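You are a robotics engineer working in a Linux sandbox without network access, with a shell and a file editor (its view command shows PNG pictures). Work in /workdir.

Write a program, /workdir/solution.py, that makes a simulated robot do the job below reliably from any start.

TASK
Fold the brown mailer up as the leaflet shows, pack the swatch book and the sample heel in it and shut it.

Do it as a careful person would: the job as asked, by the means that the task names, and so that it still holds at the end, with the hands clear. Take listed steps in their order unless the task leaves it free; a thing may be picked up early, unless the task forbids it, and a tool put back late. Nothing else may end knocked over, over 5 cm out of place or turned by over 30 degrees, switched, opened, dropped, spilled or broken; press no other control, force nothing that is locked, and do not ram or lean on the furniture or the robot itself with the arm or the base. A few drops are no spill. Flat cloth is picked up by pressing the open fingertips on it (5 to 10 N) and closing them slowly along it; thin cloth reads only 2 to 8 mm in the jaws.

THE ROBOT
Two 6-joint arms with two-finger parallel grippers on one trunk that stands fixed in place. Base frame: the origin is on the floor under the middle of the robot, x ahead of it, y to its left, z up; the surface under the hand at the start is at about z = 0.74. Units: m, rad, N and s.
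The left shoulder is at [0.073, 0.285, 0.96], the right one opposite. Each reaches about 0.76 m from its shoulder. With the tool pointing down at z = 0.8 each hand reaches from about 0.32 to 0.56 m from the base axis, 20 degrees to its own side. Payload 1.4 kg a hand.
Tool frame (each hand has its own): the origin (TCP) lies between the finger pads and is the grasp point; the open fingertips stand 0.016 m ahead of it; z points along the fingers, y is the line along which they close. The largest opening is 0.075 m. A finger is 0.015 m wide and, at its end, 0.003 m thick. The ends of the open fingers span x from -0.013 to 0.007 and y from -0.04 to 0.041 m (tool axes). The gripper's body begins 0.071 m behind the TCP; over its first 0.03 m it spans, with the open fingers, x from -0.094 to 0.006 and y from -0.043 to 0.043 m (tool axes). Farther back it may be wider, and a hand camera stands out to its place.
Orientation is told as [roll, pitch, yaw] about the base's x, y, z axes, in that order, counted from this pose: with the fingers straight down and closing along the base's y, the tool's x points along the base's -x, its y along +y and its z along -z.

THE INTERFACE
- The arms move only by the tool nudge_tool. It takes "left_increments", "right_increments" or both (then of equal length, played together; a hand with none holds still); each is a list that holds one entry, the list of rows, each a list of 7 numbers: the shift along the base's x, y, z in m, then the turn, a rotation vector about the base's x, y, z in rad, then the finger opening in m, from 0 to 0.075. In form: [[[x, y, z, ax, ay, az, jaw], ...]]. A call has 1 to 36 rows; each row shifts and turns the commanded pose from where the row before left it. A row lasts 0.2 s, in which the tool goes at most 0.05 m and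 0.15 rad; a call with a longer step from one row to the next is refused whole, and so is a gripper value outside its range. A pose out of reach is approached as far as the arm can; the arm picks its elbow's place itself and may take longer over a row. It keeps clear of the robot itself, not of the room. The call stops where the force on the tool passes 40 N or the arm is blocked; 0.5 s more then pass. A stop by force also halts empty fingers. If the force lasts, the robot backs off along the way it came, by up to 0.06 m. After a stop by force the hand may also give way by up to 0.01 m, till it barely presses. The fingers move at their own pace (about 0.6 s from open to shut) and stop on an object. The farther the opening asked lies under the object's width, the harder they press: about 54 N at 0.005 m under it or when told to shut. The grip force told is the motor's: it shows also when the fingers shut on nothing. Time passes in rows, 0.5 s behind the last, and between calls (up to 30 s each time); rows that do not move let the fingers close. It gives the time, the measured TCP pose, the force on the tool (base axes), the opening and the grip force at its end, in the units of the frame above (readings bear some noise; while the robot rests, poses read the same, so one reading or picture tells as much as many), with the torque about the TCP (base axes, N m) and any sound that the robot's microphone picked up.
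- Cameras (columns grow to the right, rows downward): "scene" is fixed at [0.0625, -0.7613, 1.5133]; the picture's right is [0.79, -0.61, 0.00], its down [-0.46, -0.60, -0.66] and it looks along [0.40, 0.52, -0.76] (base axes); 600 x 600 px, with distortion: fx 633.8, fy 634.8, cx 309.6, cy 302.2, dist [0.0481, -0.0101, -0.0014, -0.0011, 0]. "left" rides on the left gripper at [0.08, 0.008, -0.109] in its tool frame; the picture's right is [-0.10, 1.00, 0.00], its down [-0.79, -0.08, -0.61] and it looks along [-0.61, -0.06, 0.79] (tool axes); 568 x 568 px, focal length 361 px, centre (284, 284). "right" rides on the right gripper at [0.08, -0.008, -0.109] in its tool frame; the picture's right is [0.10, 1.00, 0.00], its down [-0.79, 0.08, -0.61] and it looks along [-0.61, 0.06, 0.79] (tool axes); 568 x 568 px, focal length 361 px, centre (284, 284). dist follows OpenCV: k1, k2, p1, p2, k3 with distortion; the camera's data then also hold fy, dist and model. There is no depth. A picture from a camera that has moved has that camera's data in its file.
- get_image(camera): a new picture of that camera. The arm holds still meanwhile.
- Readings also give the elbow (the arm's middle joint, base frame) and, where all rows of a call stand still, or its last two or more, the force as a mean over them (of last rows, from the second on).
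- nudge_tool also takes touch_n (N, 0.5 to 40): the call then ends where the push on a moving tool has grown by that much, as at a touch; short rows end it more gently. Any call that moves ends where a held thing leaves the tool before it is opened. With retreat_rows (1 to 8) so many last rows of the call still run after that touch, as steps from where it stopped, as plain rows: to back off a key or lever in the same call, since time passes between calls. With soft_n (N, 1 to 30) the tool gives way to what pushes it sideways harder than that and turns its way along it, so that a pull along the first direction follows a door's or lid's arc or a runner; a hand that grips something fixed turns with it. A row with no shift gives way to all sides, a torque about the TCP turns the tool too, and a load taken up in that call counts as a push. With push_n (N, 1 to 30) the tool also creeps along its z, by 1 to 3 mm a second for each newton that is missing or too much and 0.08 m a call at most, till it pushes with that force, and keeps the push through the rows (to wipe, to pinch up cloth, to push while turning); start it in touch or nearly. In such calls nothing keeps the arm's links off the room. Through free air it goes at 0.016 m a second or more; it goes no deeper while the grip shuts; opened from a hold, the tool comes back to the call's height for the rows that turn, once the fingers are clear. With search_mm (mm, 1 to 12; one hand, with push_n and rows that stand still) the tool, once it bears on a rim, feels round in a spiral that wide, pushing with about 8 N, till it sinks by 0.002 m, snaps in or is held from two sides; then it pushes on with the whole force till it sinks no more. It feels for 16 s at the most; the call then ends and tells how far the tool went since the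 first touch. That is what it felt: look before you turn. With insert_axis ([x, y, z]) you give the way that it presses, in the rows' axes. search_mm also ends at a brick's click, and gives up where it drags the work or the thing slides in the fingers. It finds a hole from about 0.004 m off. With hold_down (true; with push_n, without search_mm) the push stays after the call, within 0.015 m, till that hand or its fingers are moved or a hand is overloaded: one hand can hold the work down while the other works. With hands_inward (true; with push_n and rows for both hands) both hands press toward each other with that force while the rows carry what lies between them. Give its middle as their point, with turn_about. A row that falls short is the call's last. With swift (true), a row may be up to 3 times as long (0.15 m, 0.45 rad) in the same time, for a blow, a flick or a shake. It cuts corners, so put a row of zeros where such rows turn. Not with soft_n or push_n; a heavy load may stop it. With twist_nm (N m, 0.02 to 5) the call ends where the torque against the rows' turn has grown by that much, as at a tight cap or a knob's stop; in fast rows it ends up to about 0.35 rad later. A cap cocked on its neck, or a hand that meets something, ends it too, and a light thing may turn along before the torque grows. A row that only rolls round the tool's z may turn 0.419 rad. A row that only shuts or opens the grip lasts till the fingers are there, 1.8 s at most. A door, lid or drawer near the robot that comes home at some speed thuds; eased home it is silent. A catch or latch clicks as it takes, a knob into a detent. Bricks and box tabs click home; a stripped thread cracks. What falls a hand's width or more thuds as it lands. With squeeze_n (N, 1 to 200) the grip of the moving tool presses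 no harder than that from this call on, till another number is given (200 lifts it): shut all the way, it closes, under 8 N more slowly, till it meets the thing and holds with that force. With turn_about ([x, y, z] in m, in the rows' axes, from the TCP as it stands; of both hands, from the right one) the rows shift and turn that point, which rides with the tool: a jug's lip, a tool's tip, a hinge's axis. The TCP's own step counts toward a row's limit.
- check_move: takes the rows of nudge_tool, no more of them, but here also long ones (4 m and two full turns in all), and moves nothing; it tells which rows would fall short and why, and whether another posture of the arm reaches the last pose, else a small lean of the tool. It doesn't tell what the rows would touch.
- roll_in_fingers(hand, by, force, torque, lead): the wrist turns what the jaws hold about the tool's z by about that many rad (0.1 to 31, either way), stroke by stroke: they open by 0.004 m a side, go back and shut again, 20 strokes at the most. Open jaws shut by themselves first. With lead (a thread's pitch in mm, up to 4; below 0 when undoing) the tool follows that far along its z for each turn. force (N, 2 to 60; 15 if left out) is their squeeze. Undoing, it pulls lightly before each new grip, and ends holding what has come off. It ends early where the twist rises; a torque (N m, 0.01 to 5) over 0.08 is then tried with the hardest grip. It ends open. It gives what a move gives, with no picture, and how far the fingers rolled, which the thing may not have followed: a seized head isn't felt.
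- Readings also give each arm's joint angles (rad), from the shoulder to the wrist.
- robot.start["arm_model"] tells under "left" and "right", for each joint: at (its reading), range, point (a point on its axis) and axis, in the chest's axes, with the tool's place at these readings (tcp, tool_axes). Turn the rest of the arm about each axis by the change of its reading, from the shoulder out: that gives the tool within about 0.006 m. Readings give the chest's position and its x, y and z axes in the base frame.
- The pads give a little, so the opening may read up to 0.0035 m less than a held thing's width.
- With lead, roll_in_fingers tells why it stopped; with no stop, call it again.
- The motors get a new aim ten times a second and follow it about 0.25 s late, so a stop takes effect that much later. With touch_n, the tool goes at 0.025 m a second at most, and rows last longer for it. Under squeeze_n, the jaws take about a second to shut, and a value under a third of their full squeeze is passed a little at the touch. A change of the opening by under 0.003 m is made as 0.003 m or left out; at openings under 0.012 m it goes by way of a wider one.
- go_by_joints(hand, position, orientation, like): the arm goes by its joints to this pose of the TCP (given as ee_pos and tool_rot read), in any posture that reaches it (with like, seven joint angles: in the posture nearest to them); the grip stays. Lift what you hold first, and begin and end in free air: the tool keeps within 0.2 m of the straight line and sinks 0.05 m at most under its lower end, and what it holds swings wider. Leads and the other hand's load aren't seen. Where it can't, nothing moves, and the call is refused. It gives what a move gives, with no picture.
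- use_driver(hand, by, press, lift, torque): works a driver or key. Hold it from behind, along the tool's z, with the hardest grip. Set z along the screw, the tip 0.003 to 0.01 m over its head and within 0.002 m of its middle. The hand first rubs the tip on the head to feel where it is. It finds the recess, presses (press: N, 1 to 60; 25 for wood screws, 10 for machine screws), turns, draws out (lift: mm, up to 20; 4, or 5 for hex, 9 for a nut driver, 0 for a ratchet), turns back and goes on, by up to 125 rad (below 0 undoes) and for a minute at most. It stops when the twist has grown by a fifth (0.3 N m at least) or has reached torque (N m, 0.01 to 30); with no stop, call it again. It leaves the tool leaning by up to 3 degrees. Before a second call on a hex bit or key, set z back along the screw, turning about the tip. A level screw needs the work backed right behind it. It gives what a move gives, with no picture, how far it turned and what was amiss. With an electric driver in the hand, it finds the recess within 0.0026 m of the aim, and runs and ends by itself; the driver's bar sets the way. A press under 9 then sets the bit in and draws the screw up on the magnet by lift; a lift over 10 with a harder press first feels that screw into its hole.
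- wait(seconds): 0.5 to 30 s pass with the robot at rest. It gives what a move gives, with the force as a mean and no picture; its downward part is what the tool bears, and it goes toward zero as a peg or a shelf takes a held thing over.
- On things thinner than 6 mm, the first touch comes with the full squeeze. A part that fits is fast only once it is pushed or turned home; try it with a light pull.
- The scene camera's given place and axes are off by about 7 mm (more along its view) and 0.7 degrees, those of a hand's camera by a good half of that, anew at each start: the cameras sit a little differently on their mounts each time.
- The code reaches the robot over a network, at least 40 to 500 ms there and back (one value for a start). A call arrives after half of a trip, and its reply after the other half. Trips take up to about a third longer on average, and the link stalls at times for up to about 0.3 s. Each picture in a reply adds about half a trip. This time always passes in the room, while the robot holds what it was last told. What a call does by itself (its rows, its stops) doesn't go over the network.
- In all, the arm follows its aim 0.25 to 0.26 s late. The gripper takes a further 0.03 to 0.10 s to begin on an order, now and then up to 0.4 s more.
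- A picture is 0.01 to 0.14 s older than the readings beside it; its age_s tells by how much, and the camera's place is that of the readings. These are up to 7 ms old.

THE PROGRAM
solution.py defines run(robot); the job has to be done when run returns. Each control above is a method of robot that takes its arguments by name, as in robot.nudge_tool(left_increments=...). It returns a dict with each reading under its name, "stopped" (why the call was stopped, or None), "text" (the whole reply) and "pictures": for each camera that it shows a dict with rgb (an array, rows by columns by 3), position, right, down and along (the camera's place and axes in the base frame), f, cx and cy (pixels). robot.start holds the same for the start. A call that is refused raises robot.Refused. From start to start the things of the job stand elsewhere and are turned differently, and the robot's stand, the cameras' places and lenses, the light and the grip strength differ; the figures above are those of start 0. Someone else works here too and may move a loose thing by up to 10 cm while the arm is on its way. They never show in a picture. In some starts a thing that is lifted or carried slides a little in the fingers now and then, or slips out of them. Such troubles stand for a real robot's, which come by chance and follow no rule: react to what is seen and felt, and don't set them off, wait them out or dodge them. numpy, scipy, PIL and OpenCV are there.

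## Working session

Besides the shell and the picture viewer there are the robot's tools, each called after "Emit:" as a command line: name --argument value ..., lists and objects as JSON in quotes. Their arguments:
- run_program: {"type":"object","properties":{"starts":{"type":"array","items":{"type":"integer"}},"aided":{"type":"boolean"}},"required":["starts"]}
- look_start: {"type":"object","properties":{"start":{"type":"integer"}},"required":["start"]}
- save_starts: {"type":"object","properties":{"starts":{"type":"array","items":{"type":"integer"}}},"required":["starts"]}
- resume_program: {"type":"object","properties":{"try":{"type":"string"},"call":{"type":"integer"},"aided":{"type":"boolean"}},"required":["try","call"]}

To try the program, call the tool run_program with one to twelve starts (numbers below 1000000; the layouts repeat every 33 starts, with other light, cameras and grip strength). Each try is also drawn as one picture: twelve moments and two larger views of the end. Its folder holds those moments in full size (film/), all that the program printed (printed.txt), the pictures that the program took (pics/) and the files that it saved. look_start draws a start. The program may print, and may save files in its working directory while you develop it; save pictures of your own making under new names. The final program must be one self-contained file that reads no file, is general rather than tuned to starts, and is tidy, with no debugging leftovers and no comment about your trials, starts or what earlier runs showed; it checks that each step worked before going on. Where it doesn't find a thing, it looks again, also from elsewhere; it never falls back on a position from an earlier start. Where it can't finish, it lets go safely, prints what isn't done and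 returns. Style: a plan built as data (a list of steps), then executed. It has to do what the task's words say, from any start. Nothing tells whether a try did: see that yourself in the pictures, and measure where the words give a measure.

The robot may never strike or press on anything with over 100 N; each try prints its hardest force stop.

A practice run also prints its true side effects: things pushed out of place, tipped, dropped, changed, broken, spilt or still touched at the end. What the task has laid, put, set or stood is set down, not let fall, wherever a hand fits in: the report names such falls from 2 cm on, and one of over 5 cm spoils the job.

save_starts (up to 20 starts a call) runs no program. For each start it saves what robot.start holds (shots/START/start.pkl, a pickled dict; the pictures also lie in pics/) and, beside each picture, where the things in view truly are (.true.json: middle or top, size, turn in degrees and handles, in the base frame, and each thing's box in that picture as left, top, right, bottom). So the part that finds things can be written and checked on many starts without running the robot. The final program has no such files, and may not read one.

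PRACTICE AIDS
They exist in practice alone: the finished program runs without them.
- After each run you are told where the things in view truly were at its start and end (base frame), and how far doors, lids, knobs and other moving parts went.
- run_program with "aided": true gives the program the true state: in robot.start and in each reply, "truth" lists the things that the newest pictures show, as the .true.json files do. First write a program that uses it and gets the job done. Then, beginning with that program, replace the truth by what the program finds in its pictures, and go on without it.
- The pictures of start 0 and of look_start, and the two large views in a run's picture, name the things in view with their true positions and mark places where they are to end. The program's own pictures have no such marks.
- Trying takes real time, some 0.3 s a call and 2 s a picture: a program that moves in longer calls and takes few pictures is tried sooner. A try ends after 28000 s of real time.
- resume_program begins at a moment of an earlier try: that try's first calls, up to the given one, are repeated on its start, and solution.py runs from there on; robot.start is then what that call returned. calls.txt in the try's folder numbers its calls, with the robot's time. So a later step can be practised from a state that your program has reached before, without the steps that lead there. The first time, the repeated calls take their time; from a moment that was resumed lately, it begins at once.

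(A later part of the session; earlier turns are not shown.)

```bash
cd /workdir && cat dev/kin.py dev/rig.py dev/sk.py
```

```text
import numpy as np
from scipy.spatial.transform import Rotation as Rot

R_DOWN = np.diag([-1.0, 1.0, -1.0])
def rot(v):
    return Rot.from_rotvec(np.asarray(v, float)).as_matrix()
def rotvec(R):
    return Rot.from_matrix(R).as_rotvec()
def from_rpy(rpy):
    return Rot.from_euler('xyz', rpy).as_matrix() @ R_DOWN
def to_rpy(R):
    return Rot.from_matrix(R @ R_DOWN).as_euler('xyz')
def unit(v):
    v = np.asarray(v, float); return v / np.linalg.norm(v)
def frame(z, x):
    """tool axes with z along the fingers and x (camera side) as near as possible to the given one"""
    z = unit(z); x = unit(np.asarray(x, float) - z * np.dot(x, z))
    return np.stack([x, np.cross(z, x), z], 1)
def axis_rot(a, t):
    K = np.array([[0, -a[2], a[1]], [a[2], 0, -a[0]], [-a[1], a[0], 0]])
    return np.eye(3) + np.sin(t) * K + (1 - np.cos(t)) * (K @ K)

class Chain:
    USED = [0, 1, 3, 4, 5, 6]
    def __init__(s, m, chest=(0, 0, 0.96)):
        u = s.USED
        s.q0 = np.array(m['at'])[u]; s.lim = np.array(m['range'])[u]
        s.pt = np.array(m['point'])[u] + chest
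        s.ax = np.array([unit(m['axis'][i]) for i in u])
        s.p0 = np.array(m['tcp']) + chest
        U, _, V = np.linalg.svd(np.array(m['tool_axes']).T); s.R0 = U @ V
    def fk(s, q, full=False):
        R = np.eye(3); t = np.zeros(3); P = []; A = []
        for i in range(6):
            P.append(R @ s.pt[i] + t); A.append(R @ s.ax[i])
            Ri = axis_rot(s.ax[i], q[i] - s.q0[i])
            t = t + R @ (s.pt[i] - Ri @ s.pt[i]); R = R @ Ri
        p = R @ s.p0 + t; Rt = R @ s.R0
        return (p, Rt, np.array(P), np.array(A)) if full else (p, Rt)
    def jac(s, q):
        p, R, P, A = s.fk(q, True)
        return p, R, np.vstack([np.cross(A, p - P).T, A.T])
    def ik(s, p, R, q=None, n=0):
        side = np.sign(s.pt[0, 1]); w = p - R @ (0.044, 0, 0.1663) - (0.06, 0.3 * side, 0.96); a = np.arctan2(w[1], w[0])
        b, c, d = Rot.from_matrix(axis_rot((0, 0, 1), -a) @ R).as_euler('YXZ'); b = b % (2 * np.pi)
        x, z = np.hypot(w[0], w[1]) - 0.02 - 0.074 * np.sin(b), w[2] - 0.074 * np.cos(b); l1, l2 = 0.264, 0.2522
        e = np.arccos(np.clip((x * x + z * z - l1 * l1 - l2 * l2) / (2 * l1 * l2), -1, 0.9999))
        q2 = np.arctan2(x, z) - np.arctan2(l2 * np.sin(e), l1 + l2 * np.cos(e)); q3 = e + 0.2402
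        q = np.clip([-side * a, q2, q3, b - q2 - q3, np.pi / 2 - side * c, -side * d], s.lim[:, 0], s.lim[:, 1])
        pc, Rc = s.fk(q); err = np.linalg.norm(np.r_[p - pc, 0.2 * rotvec(R @ Rc.T)])
        return q, (err if err > 6e-4 else 0.0)
    def margin(s, q):
        return np.minimum(q - s.lim[:, 0], s.lim[:, 1] - q).min()
import numpy as np, json, pickle
from kin import *
import col
np.set_printoptions(precision=4, suppress=True, linewidth=200)
import builtins
_print = builtins.print
def print(*a): _print(*[" ".join(map(str, x)) if isinstance(x, tuple) else x for x in a])

RESUME = ('', 0)
class Key(tuple):
    def __new__(c, t, nom):
        k = tuple.__new__(c, t); k.nom = nom; return k
class Hand:
    def __init__(s, name, start, model):
        s.name = name; s.side = 1 if name == 'left' else -1
        s.chain = Chain(model, np.array([0, 0, 0.96]))
        s.dz = 0; s.read(start); s.sync(); s.jaw = min(0.075, round(s.gap + 0.0004, 3))
    def read(s, r):
        n = s.name
        if n + '_ee_pos' not in r: return
        s.p = np.array(r[n + '_ee_pos']); s.R = from_rpy(r[n + '_tool_rot'])
        s.q = np.array(r[n + '_joint angles'])[Chain.USED]
        s.f = np.array(r.get(n + '_mean force', r[n + '_force'])); s.gap = r[n + '_finger_gap']; s.grip = r[n + '_finger_force']
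    def sync(s):
        s.cp, s.cR = s.p.copy(), s.R.copy()

class Rig:
    def __init__(s, robot):
        s.robot = robot; st = robot.start; s.fake = type(robot).__name__ == 'Fake'
        model = st.get('arm_model') or pickle.load(open('/workdir/shots/0/start.pkl', 'rb'))['arm_model']
        extra = 'left_ee_pos' not in st
        if extra: st = robot.wait(seconds=0.5)
        s.L = Hand('left', st, model['left']); s.R = Hand('right', st, model['right'])
        s.truth = {}; s.take(st); s.n = 0; s.shots = []; s.log = []; s.states = {}; s.mem = {}; s.check = False
        if RESUME[1]:
            s.states = {k: v for k, v in pickle.load(open('/workdir/runs/%s/state.pkl' % RESUME[0], 'rb')).items() if k <= RESUME[1]}
            S = s.states[RESUME[1]]; s.n = RESUME[1] + extra; s.truth = dict(S['truth']); s.mem = dict(S['mem'])
            for h in (s.L, s.R): h.cp, h.cR, h.jaw, h.dz = S[h.name]
            s.take(st)
    def save(s):
        s.states[s.n] = dict(truth=dict(s.truth), mem=dict(s.mem), **{h.name: (h.cp, h.cR, h.jaw, getattr(h, 'dz', 0)) for h in (s.L, s.R)})
        pickle.dump(s.states, open('state.pkl', 'wb'))
    def take(s, r):
        s.L.read(r); s.R.read(r); s.last = r
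        s.fresh = [t['name'].replace('brown mailer ', '') for t in r.get('truth', []) or []]
        for t in r.get('truth', []) or []: s.truth[t['name'].replace('brown mailer ', '')] = t
    def expect(s, at=None, **A):
        import blank
        if not s.fake: return
        if at: s.truth['brown mailer'].update(centre=[at[0], at[1], 0.741], yaw=-90)
        for k, n in blank.NAMES.items():
            if k in A or k[:-1] in A: s.truth.setdefault(n, {})['now'] = A.get(k, A.get(k[:-1]))
    def near(s, paths, free):
        import blank, sk
        A = {k: s.truth[n]['now'] for k, n in blank.NAMES.items() if n in s.truth}; out = {}
        for h, P in paths.items():
            S = sk.Side(s, h); N = [getattr(k, 'nom', k) for k in P if len(k) == 3 and k[0] is not None and k[1] is not None]
            for k in N[::-max(1, len(N) // 10)]:
                for n, d in blank.gaps(S, (k[0], k[1], h.jaw if k[2] is None else k[2]), A, 10, fingers=free).items(): out[h.name[0] + ' ' + n] = min(d, out.get(h.name[0] + ' ' + n, 99))
        if out: print('   ## call', s.n + 1, out)
    def move(s, paths, v=0.035, w=0.13, hold=0, free=False, **opt):
        """paths: {hand: [(p, R, jaw), ...]}, equally long; None keeps the last value."""
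        hands = list(paths); n = max(len(paths[h]) for h in hands)
        cur = {h: (h.cp, h.cR, h.jaw) for h in hands}; rows = {h: [] for h in hands}; poses = {h: [] for h in hands}
        for i in range(n):
            tgt = {}
            for h in hands:
                t = paths[h][min(i, len(paths[h]) - 1)]; t = tuple(t) + (None,) * (3 - len(t))
                tgt[h] = tuple(c if x is None else x for x, c in zip(t, cur[h]))
            d = {h: (np.array(tgt[h][0]) - cur[h][0], rotvec(tgt[h][1] @ cur[h][1].T)) for h in hands}
            k = max(1, *[int(np.ceil(max(np.linalg.norm(d[h][0]) / v, np.linalg.norm(d[h][1]) / w))) for h in hands])
            for h in hands:
                for j in range(1, k + 1):
                    jaw = cur[h][2] + (tgt[h][2] - cur[h][2]) * j / k
                    rows[h].append([*(d[h][0] / k), *(d[h][1] / k), float(np.clip(jaw, 0, 0.075))])
                    poses[h].append((cur[h][0] + d[h][0] * j / k, rot(d[h][1] * j / k) @ cur[h][1], jaw))
                cur[h] = (np.array(tgt[h][0], float), tgt[h][1], tgt[h][2])
        for h in hands:
            rows[h] += [[0] * 6 + [rows[h][-1][6]]] * hold; poses[h] += [poses[h][-1]] * hold
        N = len(rows[hands[0]])
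        s.precheck(poses, N)
        if s.fake or free: s.near(paths, free)
        if len(hands) == 1 and hasattr(s.robot, 'check_move') and s.check:
            h = hands[0]; cr = []; p, Rr = h.cp, h.cR
            for P in poses[h][-1::-max(1, N // 3)][::-1]:
                cr.append([*map(float, P[0] - p), *map(float, rotvec(P[1] @ Rr.T)), float(np.clip(P[2], 0, 0.075))]); p, Rr = P[:2]
            t = s.robot.check_move(**{h.name + '_increments': [cr]})['text']; s.n += 1; s.save()
            if 'every row' not in t: print('   CHECK', s.n, t[:150])
        for a in range(0, N, 36):
            r = s.robot.nudge_tool(**{h.name + '_increments': [[[float(x) for x in row] for row in rows[h][a:a + 36]]] for h in hands}, **opt)
            s.take(r); s.n += 1
            for h in hands: h.cp, h.cR, h.jaw = poses[h][min(N, a + 36) - 1]
            s.save()
            s.log += [(h.name, h.cp, h.cR, h.p, h.R, h.q, h.f, np.array(r[h.name + '_wrist_torque']), hold) for h in hands]
            if r['stopped']:
                print('   stopped:', r['stopped'])
                for h in hands: h.sync()
                s.save()
                if 'touch_n' not in opt: raise RuntimeError('stopped')
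                return r
            extra = [k for k in r if not (k in ('stopped', 'text', 'clock', 'truth', 'pictures') or k.startswith(('left_', 'right_', 'chest', 'stops so')) or 'joints allow' in k)]
            for k in extra: print('   note:', s.n, k[:12], str(r[k])[-130:])
            if any('short by' in str(r[k]) for k in extra): raise RuntimeError('short')
        return r
    def precheck(s, poses, N):
        q = {h: h.q for h in (s.L, s.R)}; worst = 1; bad = {}; tr = 1
        for i in sorted({*range(0, N, 2), N - 1}):
            C = []
            for h in (s.L, s.R):
                p, R, j = poses[h][i] if h in poses else (h.p, h.R, h.jaw)
                q[h], e = h.chain.ik(p, R, q[h], 25); C.append(col.caps(h.chain, q[h], j)); tr = min(tr, col.trunk(C[-1]))
                if min(q[h][4], np.pi - q[h][4]) < 0.25: bad[h.name + ' J5'] = round(q[h][4], 2)
                if e > 5e-4 and e > bad.get(h.name, (0,))[0]: bad[h.name] = (round(e, 4), i, q[h].round(2))
            worst = min(worst, col.clearance(*C))
        if worst < 0.0005 or bad or tr < 0.002: print('   !! call', s.n + 1, 'clear %.3f trunk %.3f' % (worst, tr), bad)
    def travel(s, goals, **k):
        """goals: {hand: [pose, ...]}; between them the joints move evenly"""
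        paths = {}
        for h, G in goals.items():
            q = h.chain.ik(h.cp, h.cR)[0]; jaw = h.jaw; paths[h] = []
            for p, R, j in G:
                q2, e = h.chain.ik(np.array(p), R); j = jaw if j is None else j
                if e: print('   IK travel', h.name, p, round(e, 4), q2)
                n = max(1, int(np.ceil(np.abs(q2 - q).max() / 0.12)))
                paths[h] += [(*h.chain.fk(q + (q2 - q) * i / n), jaw + (j - jaw) * i / n) for i in range(1, n + 1)]; q, jaw = q2, j
        return s.move(paths, **dict(dict(v=0.045, w=0.145, free=True), **k))
    def go(s, h, p=None, R=None, jaw=None, **k):
        return s.move({h: [(p, R, jaw)]}, **k)
    def joints(s, h, p, R, like=None):
        kw = {} if like is None else dict(like=[like[0], like[1], 0, *like[2:]])
        r = s.robot.go_by_joints(hand=h.name, position=[float(x) for x in p], orientation=[float(x) for x in to_rpy(R)], **kw)
        s.take(r); s.n += 1; h.cp, h.cR = np.array(p, float), R
        if r['stopped']: print('   stopped:', r['stopped']); h.sync()
        return r
    def pic(s, cam):
        r = s.robot.get_image(camera=cam); s.take(r); s.n += 1
        p = r['pictures'][cam]; s.save()
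        s.shots.append(dict(cam=cam, pic=p, truth=r.get('truth'), **{h.name: (h.p, h.R, h.q, h.gap) for h in (s.L, s.R)}))
        return p
    def dump(s):
        pickle.dump(s.shots, open('shots.pkl', 'wb')); pickle.dump(s.log, open('log.pkl', 'wb'))
    def say(s, tag, *hands):
        print(tag, *['| %s p %s err %s rot %.1f f %s gap %.4f' % (h.name[0], h.p, ((h.p - h.cp) * 1000).round(1), np.degrees(np.linalg.norm(rotvec(h.R @ h.cR.T))), h.f.round(1), h.gap) for h in hands])
    def angles(s):
        return ' '.join('%s=%.0f' % (''.join(w[0] for w in k.split()), t['now']) + '?' * (k not in s.fresh) for k, t in sorted(s.truth.items()) if 'now' in t and abs(t['now']) > 2.5)

CAM_P = np.array([0.08, 0, -0.109]); CAM_Z = unit([-0.61, 0, 0.79])
def look_pose(eye, at, up):
    """TCP pose that puts the hand camera at eye, looking at a point; up = where the tool's x side goes"""
    z = unit(np.array(at, float) - eye); C = frame(z, up); Ct = frame(CAM_Z, [1, 0, 0])
    R = C @ Ct.T
    return np.array(eye) - R @ CAM_P, R

Z = np.array([0, 0, 1.0])
def tcp(p, R): return np.asarray(p) - 0.016 * R[:, 2]
def tip_of(h): return h.p + 0.016 * h.R[:, 2]
def land(g, h, reach=0.03):
    """lower the hand till it stops; leaves it just touching; returns tip position"""
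    for k in range(12):
        p0 = h.p.copy(); g.go(h, h.cp - 0.005 * Z, hold=1)
        if p0[2] - h.p[2] < 0.0012 and h.p[2] - h.cp[2] > 0.005: break
    return tip_of(h)
def truth_frame(g):
    m = g.truth['brown mailer']; a = np.radians(m['yaw'] + 90)
    U = np.array([np.cos(a), np.sin(a), 0]); V = np.array([-np.sin(a), np.cos(a), 0])
    O = np.array([*m['centre'][:2], 0.74])
    return O, U, V, (lambda u, v, z: O + u * U + v * V + z * Z)

KJ = np.array([80, 75, 80, 11, 11, 10.0])
def load(h, p, R, F, at=None, q=None):
    """command that leaves the tool at (p, R) while it pushes with F at the point at"""
    q, e = h.chain.ik(p, R, h.q if q is None else q)
    if e > 1e-3: print('   IK', h.name, p, round(e, 4), q)
    F = np.asarray(F, float)
    if not F.any(): return p, R
    pm, Rm, J = h.chain.jac(q)
    at = p + 0.016 * R[:, 2] if at is None else at
    p2, R2 = h.chain.fk(q + J.T @ np.r_[F, np.cross(at - p, F)] / KJ)
    return p + p2 - pm, R2 @ Rm.T @ R

def loadw(h, p, R, loads):
    """command that leaves the tool at (p, R) while it exerts the (point, force) pairs"""
    q, e = h.chain.ik(p, R, h.q)
    if e > 1e-3: print('   IK', h.name, p, round(e, 4), q)
    w = sum((np.r_[F, np.cross(at - p, F)] for at, F in loads), np.zeros(6))
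    pm, Rm, J = h.chain.jac(q); p2, R2 = h.chain.fk(q + J.T @ w / KJ)
    return p + p2 - pm, R2 @ Rm.T @ R
from rig import *
rad = np.radians
def sn(a): return np.sin(rad(a))
def cs(a): return np.cos(rad(a))
class Side:
    """mailer frame mirrored so that +w is the hand's own side"""
    def __init__(s, g, h, O=None, yaw=None):
        if O is None:
            m = g.truth['brown mailer']; O = m['centre'][:2]; yaw = rad(m['yaw'] + 90)
        s.g, s.h = g, h; s.O = np.array([*O, 0.74]); s.dz = getattr(h, 'dz', 0)
        s.M = np.array([[np.cos(yaw), -np.sin(yaw) * h.side, 0], [np.sin(yaw), np.cos(yaw) * h.side, 0], [0, 0, 1]])
    def pose(s, tip, point=(0, 0, -1), cam=(-1, 0, 0), jaw=0.0, F=(0, 0, 0), finger=None, back=0):
        R = frame(s.M @ point, s.M @ cam); p = s.O + s.M @ (np.array(tip) / 1000) + getattr(s.h, 'dz', 0) * Z
        c = p.copy()
        if finger is not None: c = p - R[:, 1] * np.sign(R[:, 1] @ s.M @ finger) * jaw / 2
        return Key((*load(s.h, tcp(c, R), R, s.M @ np.array(F, float), at=p - back / 1000 * R[:, 2]), jaw), (tcp(c, R), R, jaw))
    def W(s, p): return s.O + s.M @ (np.array(p, float) / 1000) + getattr(s.h, 'dz', 0) * Z
    def span(s, a, b, cam, Fa=(0, 0, 0), Fb=(0, 0, 0), jaw=None, lean=0):
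        """fingertips at a and b"""
        A, B = s.W(a), s.W(b); y = unit(B - A); z = unit(-Z + y * y[2]); x = np.cross(y, z)
        if x @ s.M @ cam < 0: x, y = -x, -y
        R = np.stack([x, y, z], 1); R = rot(-y * lean) @ R
        jaw = np.linalg.norm(B - A) if jaw is None else jaw
        return Key((*loadw(s.h, tcp((A + B) / 2, R), R, [(A, s.M @ np.array(Fa, float)), (B, s.M @ np.array(Fb, float))]), jaw), (tcp((A + B) / 2, R), R, jaw))
    def wrench(s):
        h = s.h; qc, _ = h.chain.ik(h.cp, h.cR, h.q); qm, _ = h.chain.ik(h.p, h.R, h.q)
        p, R, J = h.chain.jac(qm); w = np.linalg.solve(J.T, KJ * (qc - qm))
        return (s.M.T @ w[:3]).round(1), (s.M.T @ w[3:] * h.side).round(2)
    def tip(s, finger=None):
        h = s.h; p = tip_of(h) - getattr(h, 'dz', 0) * Z
        if finger is not None: p = p + h.R[:, 1] * np.sign(h.R[:, 1] @ s.M @ finger) * h.gap / 2
        return (s.M.T @ (p - s.O) * 1000).round(1)
    def force(s):
        """force the hand exerts, from the joint deflection"""
        h = s.h; qc, _ = h.chain.ik(h.cp, h.cR, h.q); qm, _ = h.chain.ik(h.p, h.R, h.q)
        p, R, J = h.chain.jac(qm); r = 0.016 * R[:, 2]; Jt = J[:3] + np.cross(J[3:].T, r).T
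        w = np.array([.3, .3, .3, 1, 1, 1])
        return (s.M.T @ np.linalg.lstsq(Jt.T * w[:, None], KJ * (qc - qm) * w, rcond=None)[0]).round(1)
def park(g, *hands):
    g.travel({h: [([h.cp[0], h.cp[1], max(h.cp[2], 0.87)], h.cR, None), ([0.30, 0.33 * h.side, 0.95], R_DOWN, None)] for h in hands})
def mailer(g):
    m = g.truth['brown mailer']; return 'mailer %s yaw %.0f tilt %s' % (m['centre'], m['yaw'] + 90, m.get('tilt'))
def shift_book(g, to):
    L = g.L
    for k in range(2):
        b = g.truth['swatch book']; a = rad((b['yaw'] - 90) % 180 + 90); c = np.array(b['centre'])
        R = frame(-Z, [np.cos(a), np.sin(a), 0]); R2 = frame(-Z, [-1, 0, 0]); T = np.array([*to, c[2]])
        g.go(L, c + 0.06 * Z, R, 0.075, hold=1); g.pic('left')
        if np.linalg.norm(g.truth['swatch book']['centre'] - c) < 0.003: break
        print('book moved', c, g.truth['swatch book']['centre'])
    g.go(L, c + 0.011 * Z, hold=1)
    g.go(L, jaw=0.0, hold=3, squeeze_n=20); print('book gap', L.gap)
    g.move({L: [(c + 0.07 * Z,), (T + 0.07 * Z, R2), (T + 0.012 * Z,)]}, hold=2)
    g.go(L, jaw=0.075, hold=3); g.go(L, T + 0.12 * Z)
def drag(g, to):
    m = g.truth['brown mailer']; O = np.array(m['centre'][:2]); yaw = rad(m['yaw'] + 90)
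    def P(h, t, z, f):
        S = Side(g, h, O + t * (np.array(to) - O), yaw * (1 - t)); d = np.array([*unit(np.array(to) - O), 0])
        return S.pose((-20, 90, z), (0.2, -0.3, -1), (-1, 0.5, 0), 0, np.array([0, 0, -f]) + (t > 0) * 0.5 * f * (S.M.T @ d))
    H = (g.L, g.R)
    g.move({h: [P(h, 0, 100, 0), P(h, 0, 15, 0)] for h in H})
    g.move({h: [P(h, 0, 3, 0), P(h, 0, 3, 12)] for h in H}, v=0.015, hold=1)
    g.move({h: [P(h, t, 3, 12) for t in np.linspace(0.01, 1.12, 5)] for h in H}, v=0.012, hold=1)
    g.move({h: [P(h, 1.12, 3, 0), P(h, 1.12, 60, 0)] for h in H}, v=0.02)
```

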